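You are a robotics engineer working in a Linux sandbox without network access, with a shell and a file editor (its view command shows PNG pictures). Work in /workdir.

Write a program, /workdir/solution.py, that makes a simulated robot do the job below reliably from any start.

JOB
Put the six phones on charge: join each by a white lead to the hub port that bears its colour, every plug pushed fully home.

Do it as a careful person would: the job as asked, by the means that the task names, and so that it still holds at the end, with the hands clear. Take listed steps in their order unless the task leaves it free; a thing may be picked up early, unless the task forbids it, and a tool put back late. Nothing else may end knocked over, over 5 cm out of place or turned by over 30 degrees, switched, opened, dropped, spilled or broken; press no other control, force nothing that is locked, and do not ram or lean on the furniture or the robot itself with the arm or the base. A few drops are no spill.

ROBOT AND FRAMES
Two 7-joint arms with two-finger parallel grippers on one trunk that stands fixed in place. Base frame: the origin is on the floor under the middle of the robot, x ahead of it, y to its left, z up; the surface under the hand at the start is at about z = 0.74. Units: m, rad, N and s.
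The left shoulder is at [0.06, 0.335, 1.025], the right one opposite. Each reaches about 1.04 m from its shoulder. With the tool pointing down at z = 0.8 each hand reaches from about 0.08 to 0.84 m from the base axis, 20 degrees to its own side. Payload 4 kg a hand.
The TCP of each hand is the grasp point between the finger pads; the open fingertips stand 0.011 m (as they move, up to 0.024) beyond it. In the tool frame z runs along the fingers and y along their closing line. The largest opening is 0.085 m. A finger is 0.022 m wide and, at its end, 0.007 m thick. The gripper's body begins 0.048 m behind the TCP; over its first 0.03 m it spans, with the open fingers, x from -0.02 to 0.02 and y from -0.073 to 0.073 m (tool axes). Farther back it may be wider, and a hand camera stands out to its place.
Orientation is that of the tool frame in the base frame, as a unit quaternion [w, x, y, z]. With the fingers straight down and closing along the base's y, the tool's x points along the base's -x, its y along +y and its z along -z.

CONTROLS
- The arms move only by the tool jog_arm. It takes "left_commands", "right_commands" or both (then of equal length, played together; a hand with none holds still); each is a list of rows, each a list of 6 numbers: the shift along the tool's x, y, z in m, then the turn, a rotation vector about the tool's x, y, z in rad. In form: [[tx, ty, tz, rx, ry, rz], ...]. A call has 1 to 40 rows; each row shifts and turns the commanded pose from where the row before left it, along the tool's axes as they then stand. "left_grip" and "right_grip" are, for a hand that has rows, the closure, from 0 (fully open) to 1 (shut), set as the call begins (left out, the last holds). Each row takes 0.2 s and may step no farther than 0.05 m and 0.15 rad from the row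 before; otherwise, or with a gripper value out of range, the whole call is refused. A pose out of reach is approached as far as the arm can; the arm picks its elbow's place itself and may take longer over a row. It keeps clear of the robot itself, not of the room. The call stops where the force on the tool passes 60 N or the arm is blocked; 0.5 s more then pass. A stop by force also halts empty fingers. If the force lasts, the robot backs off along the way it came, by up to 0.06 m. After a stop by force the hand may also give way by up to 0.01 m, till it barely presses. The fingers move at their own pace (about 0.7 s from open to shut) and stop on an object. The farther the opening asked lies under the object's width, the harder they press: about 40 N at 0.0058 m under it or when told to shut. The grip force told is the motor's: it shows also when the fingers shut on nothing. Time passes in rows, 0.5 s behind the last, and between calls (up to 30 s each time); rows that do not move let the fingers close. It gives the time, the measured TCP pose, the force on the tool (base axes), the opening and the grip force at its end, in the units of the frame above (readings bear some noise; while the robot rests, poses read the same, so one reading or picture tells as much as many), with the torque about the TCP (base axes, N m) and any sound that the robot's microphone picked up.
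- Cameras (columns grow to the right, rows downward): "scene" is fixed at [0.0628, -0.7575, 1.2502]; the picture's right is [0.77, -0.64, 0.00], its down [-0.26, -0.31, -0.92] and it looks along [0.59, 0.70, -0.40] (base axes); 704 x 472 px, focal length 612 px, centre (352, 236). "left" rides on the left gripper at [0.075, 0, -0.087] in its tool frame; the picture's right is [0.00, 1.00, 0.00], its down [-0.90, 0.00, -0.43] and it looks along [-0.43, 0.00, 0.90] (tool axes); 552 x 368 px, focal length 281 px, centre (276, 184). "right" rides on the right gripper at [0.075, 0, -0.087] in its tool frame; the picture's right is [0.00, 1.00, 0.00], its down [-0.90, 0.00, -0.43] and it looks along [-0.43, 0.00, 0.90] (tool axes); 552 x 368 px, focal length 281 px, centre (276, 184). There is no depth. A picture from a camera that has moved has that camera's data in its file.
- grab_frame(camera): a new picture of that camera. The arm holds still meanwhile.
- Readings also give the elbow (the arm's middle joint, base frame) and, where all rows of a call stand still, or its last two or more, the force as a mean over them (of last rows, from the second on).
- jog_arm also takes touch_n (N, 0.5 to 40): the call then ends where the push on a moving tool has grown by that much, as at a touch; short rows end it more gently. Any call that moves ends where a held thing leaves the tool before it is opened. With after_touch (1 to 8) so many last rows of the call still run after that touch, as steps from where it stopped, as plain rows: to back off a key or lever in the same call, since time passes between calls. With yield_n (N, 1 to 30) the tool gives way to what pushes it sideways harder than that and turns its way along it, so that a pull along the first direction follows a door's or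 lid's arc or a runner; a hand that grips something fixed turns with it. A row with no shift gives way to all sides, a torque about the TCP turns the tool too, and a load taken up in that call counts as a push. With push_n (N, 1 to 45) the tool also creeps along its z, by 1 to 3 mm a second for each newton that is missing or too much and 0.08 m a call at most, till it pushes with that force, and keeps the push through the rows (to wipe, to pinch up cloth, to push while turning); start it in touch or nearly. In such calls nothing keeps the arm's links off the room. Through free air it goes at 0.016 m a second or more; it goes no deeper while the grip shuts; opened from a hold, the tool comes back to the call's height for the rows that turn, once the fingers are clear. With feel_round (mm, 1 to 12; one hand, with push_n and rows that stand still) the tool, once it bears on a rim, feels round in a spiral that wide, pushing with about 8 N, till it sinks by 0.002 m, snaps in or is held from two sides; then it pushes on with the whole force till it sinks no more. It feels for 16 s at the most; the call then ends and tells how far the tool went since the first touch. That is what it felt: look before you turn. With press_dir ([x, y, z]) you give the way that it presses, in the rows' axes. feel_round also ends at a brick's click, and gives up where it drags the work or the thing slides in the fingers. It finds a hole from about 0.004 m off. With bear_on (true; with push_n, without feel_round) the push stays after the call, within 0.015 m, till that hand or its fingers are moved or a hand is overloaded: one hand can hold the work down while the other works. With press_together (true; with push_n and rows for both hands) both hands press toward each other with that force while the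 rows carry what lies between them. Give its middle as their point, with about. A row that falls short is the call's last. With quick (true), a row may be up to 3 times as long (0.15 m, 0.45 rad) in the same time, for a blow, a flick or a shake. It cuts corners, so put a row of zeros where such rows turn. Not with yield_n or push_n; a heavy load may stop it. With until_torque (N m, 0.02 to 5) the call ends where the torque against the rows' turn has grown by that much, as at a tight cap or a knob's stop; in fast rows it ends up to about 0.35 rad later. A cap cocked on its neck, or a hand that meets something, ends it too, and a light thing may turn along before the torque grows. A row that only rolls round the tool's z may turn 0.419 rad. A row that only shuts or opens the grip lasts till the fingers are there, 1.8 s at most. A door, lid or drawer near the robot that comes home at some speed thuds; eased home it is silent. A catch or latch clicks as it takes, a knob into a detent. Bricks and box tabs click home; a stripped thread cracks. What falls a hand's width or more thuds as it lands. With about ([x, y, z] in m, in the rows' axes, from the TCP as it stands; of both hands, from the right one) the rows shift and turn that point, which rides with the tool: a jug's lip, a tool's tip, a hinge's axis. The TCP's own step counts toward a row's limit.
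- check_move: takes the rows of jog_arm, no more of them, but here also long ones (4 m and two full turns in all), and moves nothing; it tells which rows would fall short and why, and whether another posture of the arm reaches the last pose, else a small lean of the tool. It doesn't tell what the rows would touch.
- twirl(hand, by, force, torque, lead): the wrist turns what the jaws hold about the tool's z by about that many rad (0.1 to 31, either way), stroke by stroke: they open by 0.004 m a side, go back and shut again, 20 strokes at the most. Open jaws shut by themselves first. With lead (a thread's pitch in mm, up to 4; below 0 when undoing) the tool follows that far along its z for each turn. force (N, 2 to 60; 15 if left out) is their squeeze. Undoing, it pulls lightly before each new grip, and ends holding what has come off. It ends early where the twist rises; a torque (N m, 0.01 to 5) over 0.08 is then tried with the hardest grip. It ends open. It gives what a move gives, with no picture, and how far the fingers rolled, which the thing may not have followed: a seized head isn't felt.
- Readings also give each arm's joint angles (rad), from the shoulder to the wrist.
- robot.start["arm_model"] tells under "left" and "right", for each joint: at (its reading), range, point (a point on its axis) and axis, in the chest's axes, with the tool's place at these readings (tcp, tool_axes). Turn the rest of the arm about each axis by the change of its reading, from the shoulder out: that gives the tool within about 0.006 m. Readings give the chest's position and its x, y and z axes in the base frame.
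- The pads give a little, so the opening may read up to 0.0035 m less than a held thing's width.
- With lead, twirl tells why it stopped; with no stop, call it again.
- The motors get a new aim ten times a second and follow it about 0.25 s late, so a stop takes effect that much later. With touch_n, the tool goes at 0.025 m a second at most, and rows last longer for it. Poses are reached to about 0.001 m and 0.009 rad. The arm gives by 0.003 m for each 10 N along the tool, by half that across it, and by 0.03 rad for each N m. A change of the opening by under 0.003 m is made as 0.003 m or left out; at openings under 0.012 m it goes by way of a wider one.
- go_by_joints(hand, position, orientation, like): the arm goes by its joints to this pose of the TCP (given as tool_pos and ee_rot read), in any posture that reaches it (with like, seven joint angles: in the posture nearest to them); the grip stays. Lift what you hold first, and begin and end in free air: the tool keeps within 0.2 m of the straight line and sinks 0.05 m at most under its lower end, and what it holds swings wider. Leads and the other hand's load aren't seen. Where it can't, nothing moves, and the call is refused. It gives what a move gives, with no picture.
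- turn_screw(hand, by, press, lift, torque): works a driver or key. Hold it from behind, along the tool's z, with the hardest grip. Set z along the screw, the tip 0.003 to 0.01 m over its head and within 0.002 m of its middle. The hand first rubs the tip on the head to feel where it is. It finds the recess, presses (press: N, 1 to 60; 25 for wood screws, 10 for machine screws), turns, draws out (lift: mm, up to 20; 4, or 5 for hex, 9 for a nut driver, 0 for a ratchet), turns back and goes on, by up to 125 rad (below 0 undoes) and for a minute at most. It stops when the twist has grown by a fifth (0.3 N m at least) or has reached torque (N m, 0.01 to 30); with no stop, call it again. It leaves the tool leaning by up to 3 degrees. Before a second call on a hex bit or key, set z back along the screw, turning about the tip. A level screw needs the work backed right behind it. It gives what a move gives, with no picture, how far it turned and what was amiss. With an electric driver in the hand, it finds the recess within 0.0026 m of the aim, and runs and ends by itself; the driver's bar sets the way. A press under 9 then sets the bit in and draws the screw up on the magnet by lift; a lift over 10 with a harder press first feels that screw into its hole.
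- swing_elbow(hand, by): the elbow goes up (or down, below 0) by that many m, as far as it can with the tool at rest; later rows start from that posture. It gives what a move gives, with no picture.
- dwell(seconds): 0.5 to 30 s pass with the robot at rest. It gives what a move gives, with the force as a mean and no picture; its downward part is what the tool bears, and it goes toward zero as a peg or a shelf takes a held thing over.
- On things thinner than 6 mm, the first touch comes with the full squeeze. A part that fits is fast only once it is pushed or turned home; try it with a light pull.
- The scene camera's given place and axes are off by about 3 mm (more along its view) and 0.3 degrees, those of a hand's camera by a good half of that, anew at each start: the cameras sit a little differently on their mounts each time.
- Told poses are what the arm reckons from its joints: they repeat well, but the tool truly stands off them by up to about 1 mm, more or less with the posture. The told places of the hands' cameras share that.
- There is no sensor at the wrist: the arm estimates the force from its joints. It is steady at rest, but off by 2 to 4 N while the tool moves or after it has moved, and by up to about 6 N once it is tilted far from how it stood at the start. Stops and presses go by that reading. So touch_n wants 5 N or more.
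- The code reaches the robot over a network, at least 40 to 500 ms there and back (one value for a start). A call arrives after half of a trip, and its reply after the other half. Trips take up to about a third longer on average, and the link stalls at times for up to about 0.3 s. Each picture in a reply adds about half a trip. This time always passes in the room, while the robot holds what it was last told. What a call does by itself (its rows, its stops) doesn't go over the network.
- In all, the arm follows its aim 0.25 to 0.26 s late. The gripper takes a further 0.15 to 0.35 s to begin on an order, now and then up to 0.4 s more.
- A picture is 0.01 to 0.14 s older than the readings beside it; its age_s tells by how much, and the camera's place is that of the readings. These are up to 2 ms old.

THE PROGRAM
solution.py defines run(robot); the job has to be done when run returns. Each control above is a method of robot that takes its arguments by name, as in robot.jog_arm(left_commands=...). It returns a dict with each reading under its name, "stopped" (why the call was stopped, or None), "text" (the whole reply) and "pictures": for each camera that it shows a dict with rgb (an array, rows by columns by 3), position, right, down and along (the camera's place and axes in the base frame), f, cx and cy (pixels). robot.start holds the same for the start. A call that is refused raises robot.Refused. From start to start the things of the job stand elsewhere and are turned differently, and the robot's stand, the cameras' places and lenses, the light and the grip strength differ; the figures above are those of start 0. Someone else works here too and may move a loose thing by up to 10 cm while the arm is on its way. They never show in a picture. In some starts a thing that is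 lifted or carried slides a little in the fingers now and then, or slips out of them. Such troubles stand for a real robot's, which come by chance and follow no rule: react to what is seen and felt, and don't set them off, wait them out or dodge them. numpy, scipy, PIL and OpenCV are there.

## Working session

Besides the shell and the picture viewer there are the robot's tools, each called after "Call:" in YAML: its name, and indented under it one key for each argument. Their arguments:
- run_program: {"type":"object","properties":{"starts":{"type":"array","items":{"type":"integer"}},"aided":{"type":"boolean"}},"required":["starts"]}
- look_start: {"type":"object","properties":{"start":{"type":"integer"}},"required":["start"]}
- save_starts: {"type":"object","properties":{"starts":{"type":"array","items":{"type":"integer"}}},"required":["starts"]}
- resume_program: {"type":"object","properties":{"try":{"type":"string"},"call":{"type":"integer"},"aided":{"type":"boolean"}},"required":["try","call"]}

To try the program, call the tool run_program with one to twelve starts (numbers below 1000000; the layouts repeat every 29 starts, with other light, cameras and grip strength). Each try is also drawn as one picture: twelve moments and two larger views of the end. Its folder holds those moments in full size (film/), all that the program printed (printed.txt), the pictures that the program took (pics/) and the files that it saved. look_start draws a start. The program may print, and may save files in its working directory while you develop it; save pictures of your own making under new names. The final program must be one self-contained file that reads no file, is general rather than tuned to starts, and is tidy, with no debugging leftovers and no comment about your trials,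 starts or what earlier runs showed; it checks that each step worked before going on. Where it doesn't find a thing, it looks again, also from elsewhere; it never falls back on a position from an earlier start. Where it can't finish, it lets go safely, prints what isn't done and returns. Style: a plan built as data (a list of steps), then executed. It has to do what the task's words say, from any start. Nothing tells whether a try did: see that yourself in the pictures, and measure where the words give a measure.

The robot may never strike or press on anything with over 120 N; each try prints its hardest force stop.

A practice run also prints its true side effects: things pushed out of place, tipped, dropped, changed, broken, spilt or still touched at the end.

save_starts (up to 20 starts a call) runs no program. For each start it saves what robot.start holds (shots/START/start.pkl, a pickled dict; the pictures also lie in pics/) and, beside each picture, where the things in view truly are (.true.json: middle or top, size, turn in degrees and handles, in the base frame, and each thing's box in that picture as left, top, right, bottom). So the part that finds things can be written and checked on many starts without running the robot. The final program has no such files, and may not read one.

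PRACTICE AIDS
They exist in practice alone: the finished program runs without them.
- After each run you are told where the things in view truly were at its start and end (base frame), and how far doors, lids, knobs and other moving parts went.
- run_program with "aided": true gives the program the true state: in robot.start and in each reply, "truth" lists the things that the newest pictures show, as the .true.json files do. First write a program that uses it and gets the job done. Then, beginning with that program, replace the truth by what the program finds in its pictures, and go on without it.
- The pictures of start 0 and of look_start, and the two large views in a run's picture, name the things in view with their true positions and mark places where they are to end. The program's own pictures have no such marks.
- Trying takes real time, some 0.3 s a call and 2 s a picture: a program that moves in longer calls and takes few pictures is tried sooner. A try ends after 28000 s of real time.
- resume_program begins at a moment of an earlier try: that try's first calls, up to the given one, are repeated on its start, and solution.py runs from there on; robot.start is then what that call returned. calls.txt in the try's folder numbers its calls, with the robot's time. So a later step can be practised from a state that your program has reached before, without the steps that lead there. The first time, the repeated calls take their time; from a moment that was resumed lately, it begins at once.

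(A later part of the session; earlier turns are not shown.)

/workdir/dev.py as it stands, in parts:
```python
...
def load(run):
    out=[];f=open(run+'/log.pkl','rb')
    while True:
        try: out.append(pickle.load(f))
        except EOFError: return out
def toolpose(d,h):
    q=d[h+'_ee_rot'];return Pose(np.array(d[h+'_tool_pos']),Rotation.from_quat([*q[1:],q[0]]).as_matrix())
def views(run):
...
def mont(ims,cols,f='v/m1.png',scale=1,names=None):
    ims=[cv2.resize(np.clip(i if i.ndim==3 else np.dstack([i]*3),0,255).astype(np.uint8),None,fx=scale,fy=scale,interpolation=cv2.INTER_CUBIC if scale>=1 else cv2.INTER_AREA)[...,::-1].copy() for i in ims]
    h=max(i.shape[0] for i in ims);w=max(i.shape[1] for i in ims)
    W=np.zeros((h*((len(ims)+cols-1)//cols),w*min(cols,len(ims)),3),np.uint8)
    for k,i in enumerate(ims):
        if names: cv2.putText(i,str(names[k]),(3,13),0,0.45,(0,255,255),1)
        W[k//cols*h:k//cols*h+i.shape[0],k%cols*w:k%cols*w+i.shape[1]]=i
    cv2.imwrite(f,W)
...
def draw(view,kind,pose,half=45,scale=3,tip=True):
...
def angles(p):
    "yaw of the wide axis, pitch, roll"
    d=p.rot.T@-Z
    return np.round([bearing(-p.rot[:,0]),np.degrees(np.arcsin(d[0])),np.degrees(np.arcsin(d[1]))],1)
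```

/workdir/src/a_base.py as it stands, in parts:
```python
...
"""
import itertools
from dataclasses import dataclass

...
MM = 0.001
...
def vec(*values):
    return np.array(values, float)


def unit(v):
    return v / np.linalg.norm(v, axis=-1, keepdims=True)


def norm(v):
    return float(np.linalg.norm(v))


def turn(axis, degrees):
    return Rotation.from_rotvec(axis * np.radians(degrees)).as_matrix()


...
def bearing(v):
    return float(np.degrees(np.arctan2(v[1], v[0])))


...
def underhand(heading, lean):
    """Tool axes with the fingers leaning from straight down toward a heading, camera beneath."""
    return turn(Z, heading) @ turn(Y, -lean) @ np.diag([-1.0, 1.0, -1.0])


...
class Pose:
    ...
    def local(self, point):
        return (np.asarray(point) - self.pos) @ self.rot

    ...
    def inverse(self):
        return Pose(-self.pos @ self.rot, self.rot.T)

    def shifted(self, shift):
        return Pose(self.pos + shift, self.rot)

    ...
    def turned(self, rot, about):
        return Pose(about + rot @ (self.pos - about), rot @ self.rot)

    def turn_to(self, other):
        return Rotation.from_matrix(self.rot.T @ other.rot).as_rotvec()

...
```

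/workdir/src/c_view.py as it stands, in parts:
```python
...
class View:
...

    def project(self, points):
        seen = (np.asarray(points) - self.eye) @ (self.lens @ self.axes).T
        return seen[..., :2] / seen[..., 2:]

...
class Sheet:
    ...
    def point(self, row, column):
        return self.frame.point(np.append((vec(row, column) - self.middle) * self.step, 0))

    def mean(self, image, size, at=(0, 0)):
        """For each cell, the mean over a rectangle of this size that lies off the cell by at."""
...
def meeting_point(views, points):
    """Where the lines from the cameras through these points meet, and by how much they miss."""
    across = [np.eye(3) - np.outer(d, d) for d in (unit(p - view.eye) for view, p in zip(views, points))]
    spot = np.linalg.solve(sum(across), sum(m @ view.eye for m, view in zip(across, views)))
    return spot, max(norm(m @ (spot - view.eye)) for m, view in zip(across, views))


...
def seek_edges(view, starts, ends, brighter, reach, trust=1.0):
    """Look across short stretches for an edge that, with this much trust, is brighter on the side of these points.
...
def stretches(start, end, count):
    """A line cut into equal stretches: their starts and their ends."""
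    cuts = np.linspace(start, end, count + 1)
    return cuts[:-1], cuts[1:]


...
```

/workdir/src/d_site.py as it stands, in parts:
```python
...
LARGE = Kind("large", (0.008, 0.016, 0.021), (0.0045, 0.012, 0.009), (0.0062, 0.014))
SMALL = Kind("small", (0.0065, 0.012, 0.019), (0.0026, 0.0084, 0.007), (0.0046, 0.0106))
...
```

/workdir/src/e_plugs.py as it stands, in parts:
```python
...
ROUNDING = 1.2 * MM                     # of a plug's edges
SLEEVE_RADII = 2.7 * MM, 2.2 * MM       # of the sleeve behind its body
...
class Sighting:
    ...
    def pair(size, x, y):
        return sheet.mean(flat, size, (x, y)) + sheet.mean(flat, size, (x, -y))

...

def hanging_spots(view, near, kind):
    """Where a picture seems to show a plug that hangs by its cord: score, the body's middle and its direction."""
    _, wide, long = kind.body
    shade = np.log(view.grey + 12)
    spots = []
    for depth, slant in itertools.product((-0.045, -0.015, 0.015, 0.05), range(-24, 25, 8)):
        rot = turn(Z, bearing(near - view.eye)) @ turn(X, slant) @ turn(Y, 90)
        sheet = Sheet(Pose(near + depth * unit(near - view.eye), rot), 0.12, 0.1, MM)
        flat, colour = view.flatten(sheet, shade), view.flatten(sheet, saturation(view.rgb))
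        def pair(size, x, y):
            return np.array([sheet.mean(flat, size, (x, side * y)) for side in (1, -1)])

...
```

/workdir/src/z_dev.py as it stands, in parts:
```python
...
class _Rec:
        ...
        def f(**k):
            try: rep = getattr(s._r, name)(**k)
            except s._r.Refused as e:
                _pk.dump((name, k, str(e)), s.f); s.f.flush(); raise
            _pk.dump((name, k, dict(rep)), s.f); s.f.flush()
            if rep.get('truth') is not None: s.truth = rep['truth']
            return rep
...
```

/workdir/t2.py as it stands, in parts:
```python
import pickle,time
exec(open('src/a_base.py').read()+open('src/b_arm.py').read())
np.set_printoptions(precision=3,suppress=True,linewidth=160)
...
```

View /workdir/v/m1.png

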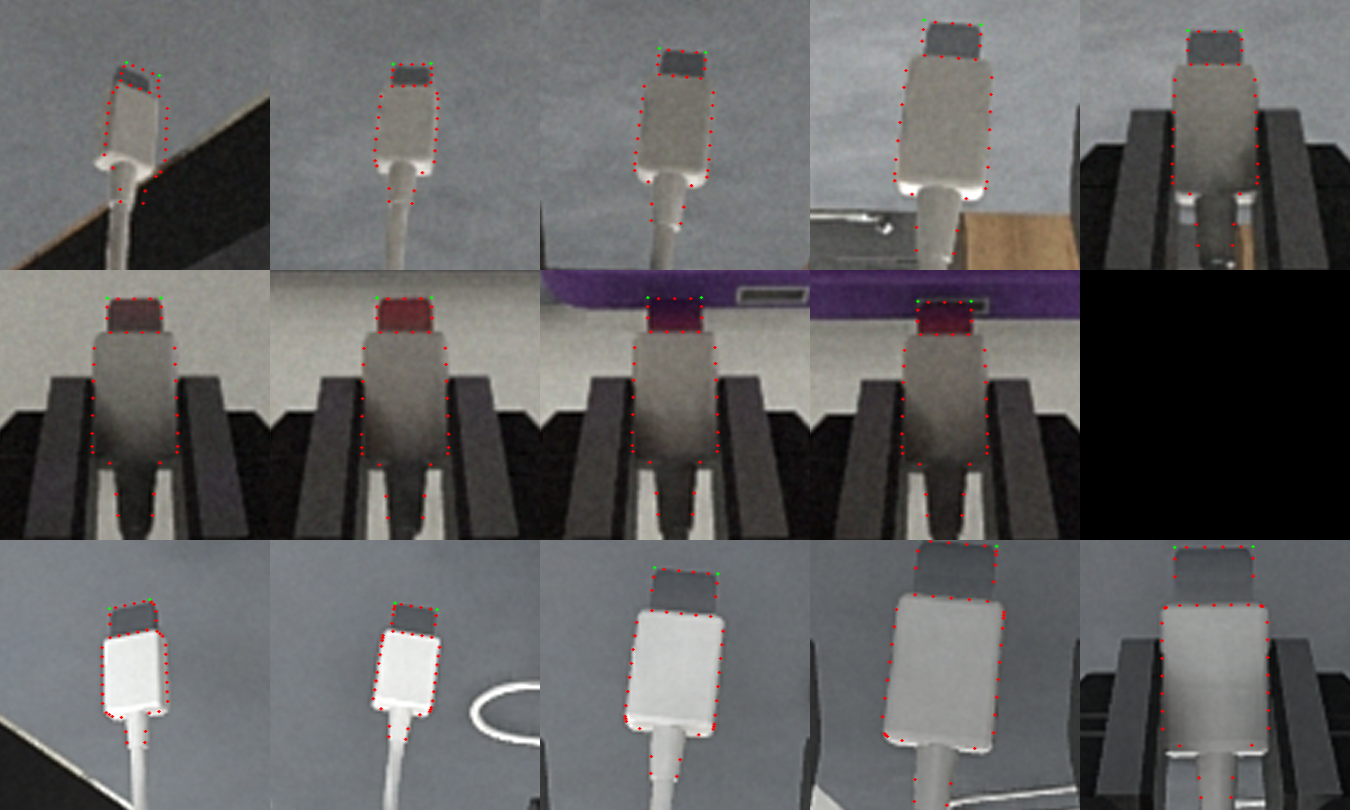

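```bash
cd /workdir && python3 - <<'EOF'
import re
s=open('src/e_plugs.py').read()
i=s.index('def hanging_spots')
s=s[:i]+'''@functools.cache
def plug_edges(kind):
    """The edges of a plug's body and tip, cut into stretches: starts, ends, the normals of the two faces that
    meet there, how round they are, and the widths of those faces."""
    edges = []
    for size, length, rounding in ((kind.body, -kind.body[2], ROUNDING), (kind.tip, kind.tip[2], ROUNDING / 3)):
        half = vec(*size) / 2 - rounding
        for axis, a, b in itertools.product(range(3), (1, -1), (1, -1)):
            way, one, two = np.roll(np.eye(3), -axis, 0)
            middle = length / 2 * Z + half * (a * one + b * two)
            pieces = stretches(middle - half * way, middle + half * way, int(np.ceil(size[axis] / 0.003)))
            edges += [(start, end, (a * one, b * two), rounding, (two @ size, one @ size))
                      for start, end in zip(*pieces) if length < 0 or start[2] > 0.002]
    return [np.array(part) for part in zip(*edges)]


def plug_outline(kind, eye):
    """The lines that a plug shows from a point, in its own frame: starts, ends, outward normals, and whether
    each is a border of the white part."""
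    starts, ends, faces, rounding, widths = plug_edges(kind)
    middles = (starts + ends) / 2
    shown = (faces * unit(eye - middles)[:, None]).sum(2) * widths
    border, crease = shown.prod(1) < 0, (shown.min(1) > 1.5 * MM) & (middles[:, 2] < 0)
    normals = unit(np.cross(ends - starts, eye - middles))
    normals *= np.sign((normals * faces.sum(1)).sum(1, keepdims=True))
    bulge = rounding[:, None] * np.where(border[:, None], normals, unit(faces.sum(1)))
    across = unit(np.cross(Z, eye))
    by_sleeve = (faces[..., 2].min(1) < 0) & (np.abs(middles @ across) < 0.0035)
    kept = (border | crease) & ~by_sleeve
    lines = list(zip(*(part[kept] for part in (starts + bulge, ends + bulge, normals, border & (middles[:, 2] < 0)))))
    for normal in (across, -across):
        sleeve = (radius * normal - (kind.body[2] + back) * Z for radius, back in zip(SLEEVE_RADII, (0.004, 0.01)))
        lines += [(start, end, normal, True) for start, end in zip(*stretches(*sleeve, 2))]
    return [np.array(part) for part in zip(*lines)]


def middle_of(plug, kind):
    return plug.point([0, 0, -kind.body[2] / 2])


def slide_outline(view, kind, plug, reach, count=1):
    """Slide a plug's outline over a picture by up to so many pixels; the best scores, and the poses there."""
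    starts, ends, _, _ = plug_outline(kind, plug.local(view.eye))
    a, b = view.project(plug.point(starts)), view.project(plug.point(ends))
    ways = ((b - a) @ [1j, -1]) ** 2
    ways /= np.abs(ways) ** 0.5 * (np.abs(ways) ** 0.5).sum()
    corner = np.floor(np.minimum(a, b).min(0)).astype(int)
    size = np.ceil(np.maximum(a, b).max(0)).astype(int) - corner + 1
    template = np.zeros((size[1], size[0], 2), np.float32)
    for share in (0.125, 0.375, 0.625, 0.875):
        columns, rows = np.round(a + share * (b - a) - corner).astype(int).T
        np.add.at(template, (rows, columns), np.column_stack([ways.real, ways.imag]) / 4)
    window = cv2.warpAffine(view.edge_ways, np.float32([[1, 0, reach - corner[0]], [0, 1, reach - corner[1]]]),
                            tuple(int(n) for n in size + 2 * reach), flags=cv2.INTER_NEAREST)
    scores = cv2.matchTemplate(window, template, cv2.TM_CCORR)
    scale = (plug.pos - view.eye) @ view.axes[2] / view.lens[0, 0]
    found = []
    for _ in range(count):
        _, score, _, best = cv2.minMaxLoc(scores)
        cv2.circle(scores, best, 10, 0, -1)
        found.append((score, plug.shifted(scale * (vec(*best) - reach) @ view.axes[:2])))
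    return found


def fit_plug(views, kind, guesses, freedom, trust, reaches=(3, 2, 1.5)):
    """The pose of a plug whose outline fits all pictures, as it was in the last one, and the share that shows.

    Guesses are its poses in the pictures, and freedom tells by how many mm and degrees they may be off, along and
    about the plug's axes. Trust tells how sure it is that the plug is brighter than what lies behind it."""
    def moved(change, k):
        sway = change[6 + 3 * k:9 + 3 * k] if k < len(views) - 1 else 0
        rot = Rotation.from_rotvec(np.radians(change[3:6])).as_matrix()
        return guesses[k] * Pose((change[:3] + sway) * MM + middle - rot @ middle, rot)

    def misses(change):
        gaps = [weight * ((view.project(moved(change, k).point(points)) - pixels) * normals).sum(1)
                for k, (view, (points, pixels, normals, weight)) in enumerate(zip(views, edges))]
        return np.concatenate(gaps + [0.3 * change / spread])

    middle = vec(0, 0, -kind.body[2] / 2)
    spread = np.concatenate([freedom, np.full(3 * len(views) - 3, 0.7)])
    change = np.zeros(len(spread))
    for reach in reaches:
        edges = []
        for k, view in enumerate(views):
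            pose = moved(change, k)
            starts, ends, outward, white = plug_outline(kind, pose.local(view.eye))
            pixels, normals, steep = seek_edges(view, pose.point(starts), pose.point(ends),
                                                pose.point(starts - 2 * MM * outward), reach, trust * white)
            edges.append(((starts + ends) / 2, pixels, normals, np.clip((steep - 3) / 10, 0.01, 1)))
        change = least_squares(misses, change, loss="cauchy", f_scale=reach / 4, max_nfev=12).x
    weights = np.concatenate([edge[3] for edge in edges])
    near = np.exp(-(misses(change)[:len(weights)] / weights / 0.8) ** 2)
    return moved(change, len(views) - 1), float((weights * near).mean())


def hanging_pose(kind, middle, heading, pitch, roll):
    rot = turn(Z, heading) @ turn(X, roll) @ underhand(0, pitch)
    return Pose(middle + kind.body[2] / 2 * rot[:, 2], rot)


def hanging_spots(view, near, kind):
    """Where a picture seems to show the middle of a hanging plug, with scores."""
    heading, spots = bearing(near - view.eye), []
    for share, yaw, roll in itertools.product((0.85, 1, 1.18), (-60, -30, 0, 30, 60, 90), range(-24, 25, 8)):
        guess = hanging_pose(kind, view.eye + share * (near - view.eye), heading + yaw, 0, roll)
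        spots += [(score, middle_of(plug, kind)) for score, plug in slide_outline(view, kind, guess, 110, 3)]
    kept = []
    for score, place in sorted(spots, key=lambda spot: -spot[0]):
        if len(kept) < 6 and all(norm(view.project(place) - view.project(other)) > 6 for _, other in kept):
            kept.append((score, place))
    return kept


def hanging_plug(views, near, kind):
    """The pose of a plug that hangs near a place, from two pictures; its x points back toward the last camera."""
    pairs = []
    for spots in itertools.product(*(hanging_spots(view, near, kind) for view in views)):
        scores, places = zip(*spots)
        place, miss = meeting_point(views, places)
        if miss < 0.004 and (np.abs(place - near) < (0.1, 0.1, 0.05)).all():
            pairs.append((sum(scores) - 50 * miss, place))
    matches, slants = [], range(-20, 21, 10)
    for _, place in sorted(pairs, key=lambda pair: -pair[0])[:2]:
        for yaw, pitch, roll in itertools.product(range(-80, 81, 20), slants, slants):
            guess = hanging_pose(kind, place, bearing(place - views[-1].eye) + yaw, pitch, roll)
            scores, plugs = zip(*(slide_outline(view, kind, guess, 4)[0] for view in views))
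            matches.append((np.mean(scores), Pose(meeting_point(views, [plug.pos for plug in plugs])[0], guess.rot)))
    fits = [fit_plug(views, kind, [guess] * 2, [20] * 6, 0.6)
            for _, guess in sorted(matches, key=lambda match: -match[0])[:6]]
    plug, share = max(fits, key=lambda fit: fit[1], default=(None, 0))
    print('   fits', [round(f[1], 2) for f in fits])
    if share < 0.4:
        return None
    return plug if plug.local(views[-1].eye)[0] > 0 else plug * Pose(np.zeros(3), turn(Z, 180))


def follow_plug(view, kind, last, freedom):
    """The pose of a plug that may have moved a little since it was last seen, and the share of it that shows."""
    middle, fits = middle_of(last, kind), []
    for farther, pitch in itertools.product((0, -3, 3), (0, -10, 10)):
        guess = last.turned(turn(last.rot[:, 1], pitch), middle).shifted(farther * MM * unit(middle - view.eye))
        plug, share = fit_plug([view], kind, [slide_outline(view, kind, guess, 16)[0][1]], freedom, 0.3)
        fits.append((plug, share - 0.3 * norm(last.turn_to(plug)) - 5 * norm(middle_of(plug, kind) - middle)))
    return max(fits, key=lambda fit: fit[1])


'''
open('src/e_plugs.py','w').write(s)
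s=open('src/a_base.py').read()
s=s.replace('import itertools\n','import functools\nimport itertools\n')
open('src/a_base.py','w').write(s)
s=open('src/c_view.py').read()
s=s.replace('''    def project(self, points):''','''    @functools.cached_property
    def edge_ways(self):
        """For each pixel a vector at twice the angle of the slope there; its length is near 1 on any clear edge."""
        smooth = cv2.GaussianBlur(self.rgb, (0, 0), 0.6)
        slope = cv2.Sobel(smooth, -1, 1, 0) + 1j * cv2.Sobel(smooth, -1, 0, 1)
        power = (np.abs(slope) ** 2).sum(2)
        ways = (slope ** 2).sum(2) / (np.maximum(power, 0.5 * cv2.dilate(power, np.ones((3, 3)))) + 4 * np.median(power) + 30)
        return np.dstack([ways.real, ways.imag]).astype(np.float32)

    def project(self, points):''',1)
open('src/c_view.py','w').write(s)
EOF
cat > t10.py <<'EOF'
from dev import *
ims=[]
for run,first,kind in (('011_start1',30,SMALL),('011_start1',48,LARGE)):
    V=[v for v in views('runs/'+run) if v[0]>=first][:5]
    T=[[x for x in v[4] if x['name'].startswith(kind.name) and .76<x['centre'][2]<.9] for v in V]
    near=np.array(T[1][0]['centre'])+vec(.02,-.02,0)
    t=time.time();p=hanging_plug([v[2] for v in V[:2]],near,kind);print(round(time.time()-t,1),'s',[[round(s[0],2) for s in hanging_spots(v[2],near,kind)] for v in V[:2]])
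    print('  truth',[(t[0]['centre'],t[0]['yaw'],t[0]['tilt']) for t in T if t])
    print('  ',p.point([0,0,-.011]),angles(p));ims+=[draw(v[2],kind,p) for v in V[:2]]
    for n in (2,3):
        t=time.time();p,share=follow_plug(V[n][2],kind,p,[3,3,3,4,4,4]);print('  ',n,p.point([0,0,-.011]),angles(p),round(share,2),round(time.time()-t,1))
        ims+=[draw(V[n][2],kind,p)]
    tool=toolpose(V[4][3],V[4][1]);g=tool.inverse()*p;z=unit(g.rot[:,2]*[1,0,1]);g=Pose(g.pos*[1,0,1],np.column_stack([np.cross(Y,z),Y,z]))
    t=time.time();h,share=follow_plug(V[4][2],kind,tool*g,(2,.5,2,.5,3,.5));h=tool.inverse()*h;print('  held',g.pos*1e3,h.pos*1e3,np.degrees(g.turn_to(h)),share,time.time()-t);ims.append(draw(V[4][2],kind,tool*h))
    if kind is SMALL:
        for v in views('runs/'+run)[-4:]:
            tool=toolpose(v[3],v[1]);k,share=follow_plug(v[2],kind,tool*h,(2,.5,2,.5,3,.5));k=tool.inverse()*k;print('  held',k.pos*1e3,np.degrees(h.turn_to(k)),share,k.point([.0013,0,.007])*1e3);ims.append(draw(v[2],kind,tool*k))
        ims.append(ims[-1]*0)
mont(ims,5)
EOF
python3 t10.py; python3 - <<'EOF'
import sys;sys.path.insert(0,'/workdir')
from dev import *
L=load('/workdir/runs/014_start1')
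for n,k,r in L:
    if not isinstance(r,str) and 'snap' in r.get('text',''): print(r.keys());print(r['text'])
EOF
```

```text
   fits [0.42, 0.48, 0.48, 0.47, 0.49, 0.46]
1.6 s [[0.55, 0.53, 0.53, 0.52, 0.52, 0.51], [0.54, 0.52, 0.51, 0.49, 0.48, 0.46]]
  truth [([0.319, 0.119, 0.811], 5.0, 5), ([0.319, 0.119, 0.811], 5.0, 5), ([0.319, 0.119, 0.811], 5.0, 5), ([0.319, 0.118, 0.811], 5.0, 5), ([0.32, 0.118, 0.81], 5.0, 0)]
   [0.2943 0.1153 0.8672] [20.7 -1.1 -0.2]
   2 [0.2908 0.1147 0.8664] [21.3  1.  -1.8] 0.45 0.1
   3 [0.2926 0.1144 0.8608] [21.5 10.6  4.4] 0.31 0.1
  held [-13.8425   0.     -15.439 ] [-11.3178  -3.9736 -11.9265] [2.3339 4.7791 0.002 ] 0.48957790461043804 0.10953283309936523
  held [-15.9033   2.258   -8.4312] [-0.0545 -0.5663 -0.0307] 0.38583076589183984 [-10.3608   1.9809  -3.9711]
  held [-12.2147   1.843  -10.7972] [-0.2426 -1.0554 -0.0048] 0.4086534256535348 [-6.7099  1.589  -6.2891]
  held [-16.8477   2.1639  -7.6869] [-0.1124 -2.2799  0.0037] 0.39597831295980246 [-11.4409   1.8929  -3.0627]
  held [-17.0978   2.0059  -9.2223] [-0.0708 -2.7599  0.0051] 0.4036962297771498 [-11.7301   1.7294  -4.553 ]
   fits [0.9, 0.91, 0.91, 0.67, 0.9, 0.59]
1.4 s [[0.61, 0.61, 0.59, 0.58, 0.57, 0.56], [0.64, 0.62, 0.57, 0.55, 0.54, 0.54]]
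  truth [([0.326, -0.161, 0.79], 172.0, 13), ([0.326, -0.161, 0.79], 172.0, 13), ([0.326, -0.161, 0.79], 172.0, 13), ([0.326, -0.161, 0.79], 172.0, 13), ([0.327, -0.161, 0.79], 172.0, 12)]
   [ 0.3262 -0.1599  0.7907] [-95.4 -12.3  -6.9]
   2 [ 0.3261 -0.1594  0.7914] [-100.   -12.7   -5.5] 0.86 0.1
   3 [ 0.3257 -0.1608  0.7897] [-97.8 -12.7  -6.5] 0.85 0.1
  held [14.4211  0.     25.6816] [13.9331 -0.2305 25.7425] [-0.109   2.7087 -0.0731] 0.7963007447220113 0.11547470092773438
dict_keys(['stopped', 'text', 't', 'left_tool_pos', 'left_ee_rot', 'left_ft_force', 'left_moment', 'left_width', 'left_grasp_force', 'left_joint angles', 'left_elbow', 'right_tool_pos', 'right_ee_rot', 'right_ft_force', 'right_moment', 'right_width', 'right_grasp_force', 'right_joint angles', 'right_elbow', "right joints allow a turn about the tool's z of", 'chest position', 'chest axes', 'heard', 'truth', 'pictures'])
t: 233.3
left_tool_pos: [0.4612, 0.2591, 0.9814]
left_ee_rot: [0.26, 0.478, 0.826, -0.15]
left_ft_force: [-0.7, -1.3, -1.7]
left_moment: [-0.04, -0.15, 0.04]
left_width: 0.0159
left_grasp_force: 39.0
left_joint angles: [0.374, 0.234, 0.764, 2.091, -0.941, 1.023, -1.148]
left_elbow: [0.157, 0.3, 1.433]
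right_tool_pos: [0.5607, 0.039, 0.9487]
right_ee_rot: [0.302, -0.002, 0.953, 0.003]
right_ft_force: [-8.7, -4.7, 22.1]
right_moment: [-0.27, 0.86, 0.03]
right_width: 0.0124
right_grasp_force: 38.7
right_joint angles: [0.635, 0.606, -0.337, 1.581, -2.161, -0.805, -1.524]
right_elbow: [0.2549, -0.1931, 1.3721]
right joints allow a turn about the tool's z of: [2.094, -4.712]
chest position: [-0.0006, -0.0002, 1.0249]
chest axes: [[1.0, 0.0, 0.0006], [0.0, 1.0, 0.0001], [-0.0006, -0.0001, 1.0]]
heard: snap
```

```bash
cd /workdir && python3 - <<'EOF'
s=open('src/e_plugs.py').read()
i=s.index('def slide_outline');j=s.index('    scale = (plug.pos - view.eye)')
s=s[:i]+'''def slide_outline(view, kind, plug, reach, count=1):
    """Slide a plug's outline over a picture by up to so many pixels; the best scores, and the poses there.

    Its two sides and the lines across it all have to show."""
    starts, ends, outward, _ = plug_outline(kind, plug.local(view.eye))
    a, b = view.project(plug.point(starts)), view.project(plug.point(ends))
    ways = (b - a) @ [1j, -1]
    lengths, ways = np.abs(ways), ways ** 2 / np.abs(ways)
    parts = np.where(np.abs(ends - starts)[:, 2] < 1e-6, 2, starts @ np.cross(Z, plug.local(view.eye)) > 0)
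    corner = np.floor(np.minimum(a, b).min(0)).astype(int)
    size = np.ceil(np.maximum(a, b).max(0)).astype(int) - corner + 1
    templates = np.zeros((3, size[1], size[0], 2), np.float32)
    weights = np.column_stack([ways.real, ways.imag]) / np.bincount(parts, 4 * lengths)[parts, None]
    for share in (0.125, 0.375, 0.625, 0.875):
        columns, rows = np.round(a + share * (b - a) - corner).astype(int).T
        np.add.at(templates, (parts, rows, columns), weights)
    window = cv2.warpAffine(view.edge_ways, np.float32([[1, 0, reach - corner[0]], [0, 1, reach - corner[1]]]),
                            tuple(int(n) for n in size + 2 * reach), flags=cv2.INTER_NEAREST)
    scores = np.array([cv2.matchTemplate(window, template, cv2.TM_CCORR) for template in templates])
    scores = (scores.mean(0) + scores.min(0)) / 2
'''+s[j:]
s=s.replace("starts, ends, outward, _ = plug_outline(kind, plug.local(view.eye))\n    a, b","starts, ends, _, _ = plug_outline(kind, plug.local(view.eye))\n    a, b")
open('src/e_plugs.py','w').write(s)
EOF
python3 t10.py
```

```text
   fits [0.42, 0.46, 0.49, 0.39, 0.43, 0.39]
4.2 s [[0.47, 0.42, 0.41, 0.38, 0.37, 0.36], [0.45, 0.42, 0.41, 0.39, 0.39, 0.37]]
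  truth [([0.319, 0.119, 0.811], 5.0, 5), ([0.319, 0.119, 0.811], 5.0, 5), ([0.319, 0.119, 0.811], 5.0, 5), ([0.319, 0.118, 0.811], 5.0, 5), ([0.32, 0.118, 0.81], 5.0, 0)]
   [0.2932 0.1229 0.8625] [18.  -1.8 -1.4]
   2 [0.2843 0.1266 0.8607] [ 20.4 -11.5  -3.2] 0.48 0.1
   3 [0.2873 0.1298 0.8608] [16.  -9.9 -2.8] 0.34 0.1
  held [-27.0871   0.      -6.0349] [-24.2013   4.6436  -8.4727] [2.6742 2.7398 0.0167] 0.5663013486919749 0.13465046882629395
  held [-20.1091   2.3935  -5.3185] [ 0.5118 -1.7189 -0.0078] 0.423559566564838 [-15.0188   2.0041  -0.356 ]
  held [-25.5993   2.6883  -3.9639] [ -0.2884 -15.1826   0.023 ] 0.3361202965318812 [-21.8038   2.3924   2.0525]
  held [-19.2472   2.2199 -11.4332] [-0.5607 -0.5463  0.081 ] 0.37659326822623906 [-14.0527   1.965   -6.5709]
  held [-19.0971   2.1997  -7.4716] [ 0.2351 10.2032 -0.1024] 0.36827803796409425 [-13.0885   1.8613  -3.6674]
   fits [0.9, 0.91, 0.91, 0.9, 0.67, 0.89]
3.5 s [[0.54, 0.47, 0.45, 0.42, 0.42, 0.41], [0.58, 0.55, 0.54, 0.54, 0.46, 0.44]]
  truth [([0.326, -0.161, 0.79], 172.0, 13), ([0.326, -0.161, 0.79], 172.0, 13), ([0.326, -0.161, 0.79], 172.0, 13), ([0.326, -0.161, 0.79], 172.0, 13), ([0.327, -0.161, 0.79], 172.0, 12)]
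   [ 0.3262 -0.1599  0.7907] [-95.4 -12.3  -6.9]
   2 [ 0.3261 -0.1594  0.7914] [-100.   -12.7   -5.5] 0.86 0.1
   3 [ 0.3257 -0.1608  0.7897] [-97.8 -12.7  -6.5] 0.85 0.1
  held [14.4211  0.     25.6816] [13.913  -0.2272 25.7748] [-0.1166  2.7823 -0.0874] 0.7926506711036743 0.13465571403503418
```

```bash
cd /workdir && cat > t11.py <<'EOF'
from dev import *
ims=[]
def ew(v):
    e=v.edge_ways;h=(np.degrees(np.arctan2(e[...,1],e[...,0]))%360).astype(np.float32)
    return cv2.cvtColor(np.dstack([h,np.ones_like(h),np.hypot(e[...,0],e[...,1])]),cv2.COLOR_HSV2RGB)*255
for run,first,kind in (('011_start1',30,SMALL),):
    V=[v for v in views('runs/'+run) if v[0]>=first][:2]
    for v in V:
        near=np.array([x for x in v[4] if x['name'].startswith(kind.name) and .76<x['centre'][2]<.9][0]['centre'])+vec(.02,-.02,0)
        im=v[2].rgb.astype(np.uint8).copy()
        for s,p in hanging_spots(v[2],near,kind):
            a=v[2].project(p).astype(int);cv2.circle(im,tuple(a),2,(255,0,0),1);cv2.putText(im,'%.2f'%s,tuple(a+[8,0]),0,.3,(0,255,0),1)
        ims+=[im[90:330,150:410],ew(v[2])[90:330,150:410]]
mont(ims,2,scale=2)
EOF
python3 t11.py
```

```text
(no output)
```

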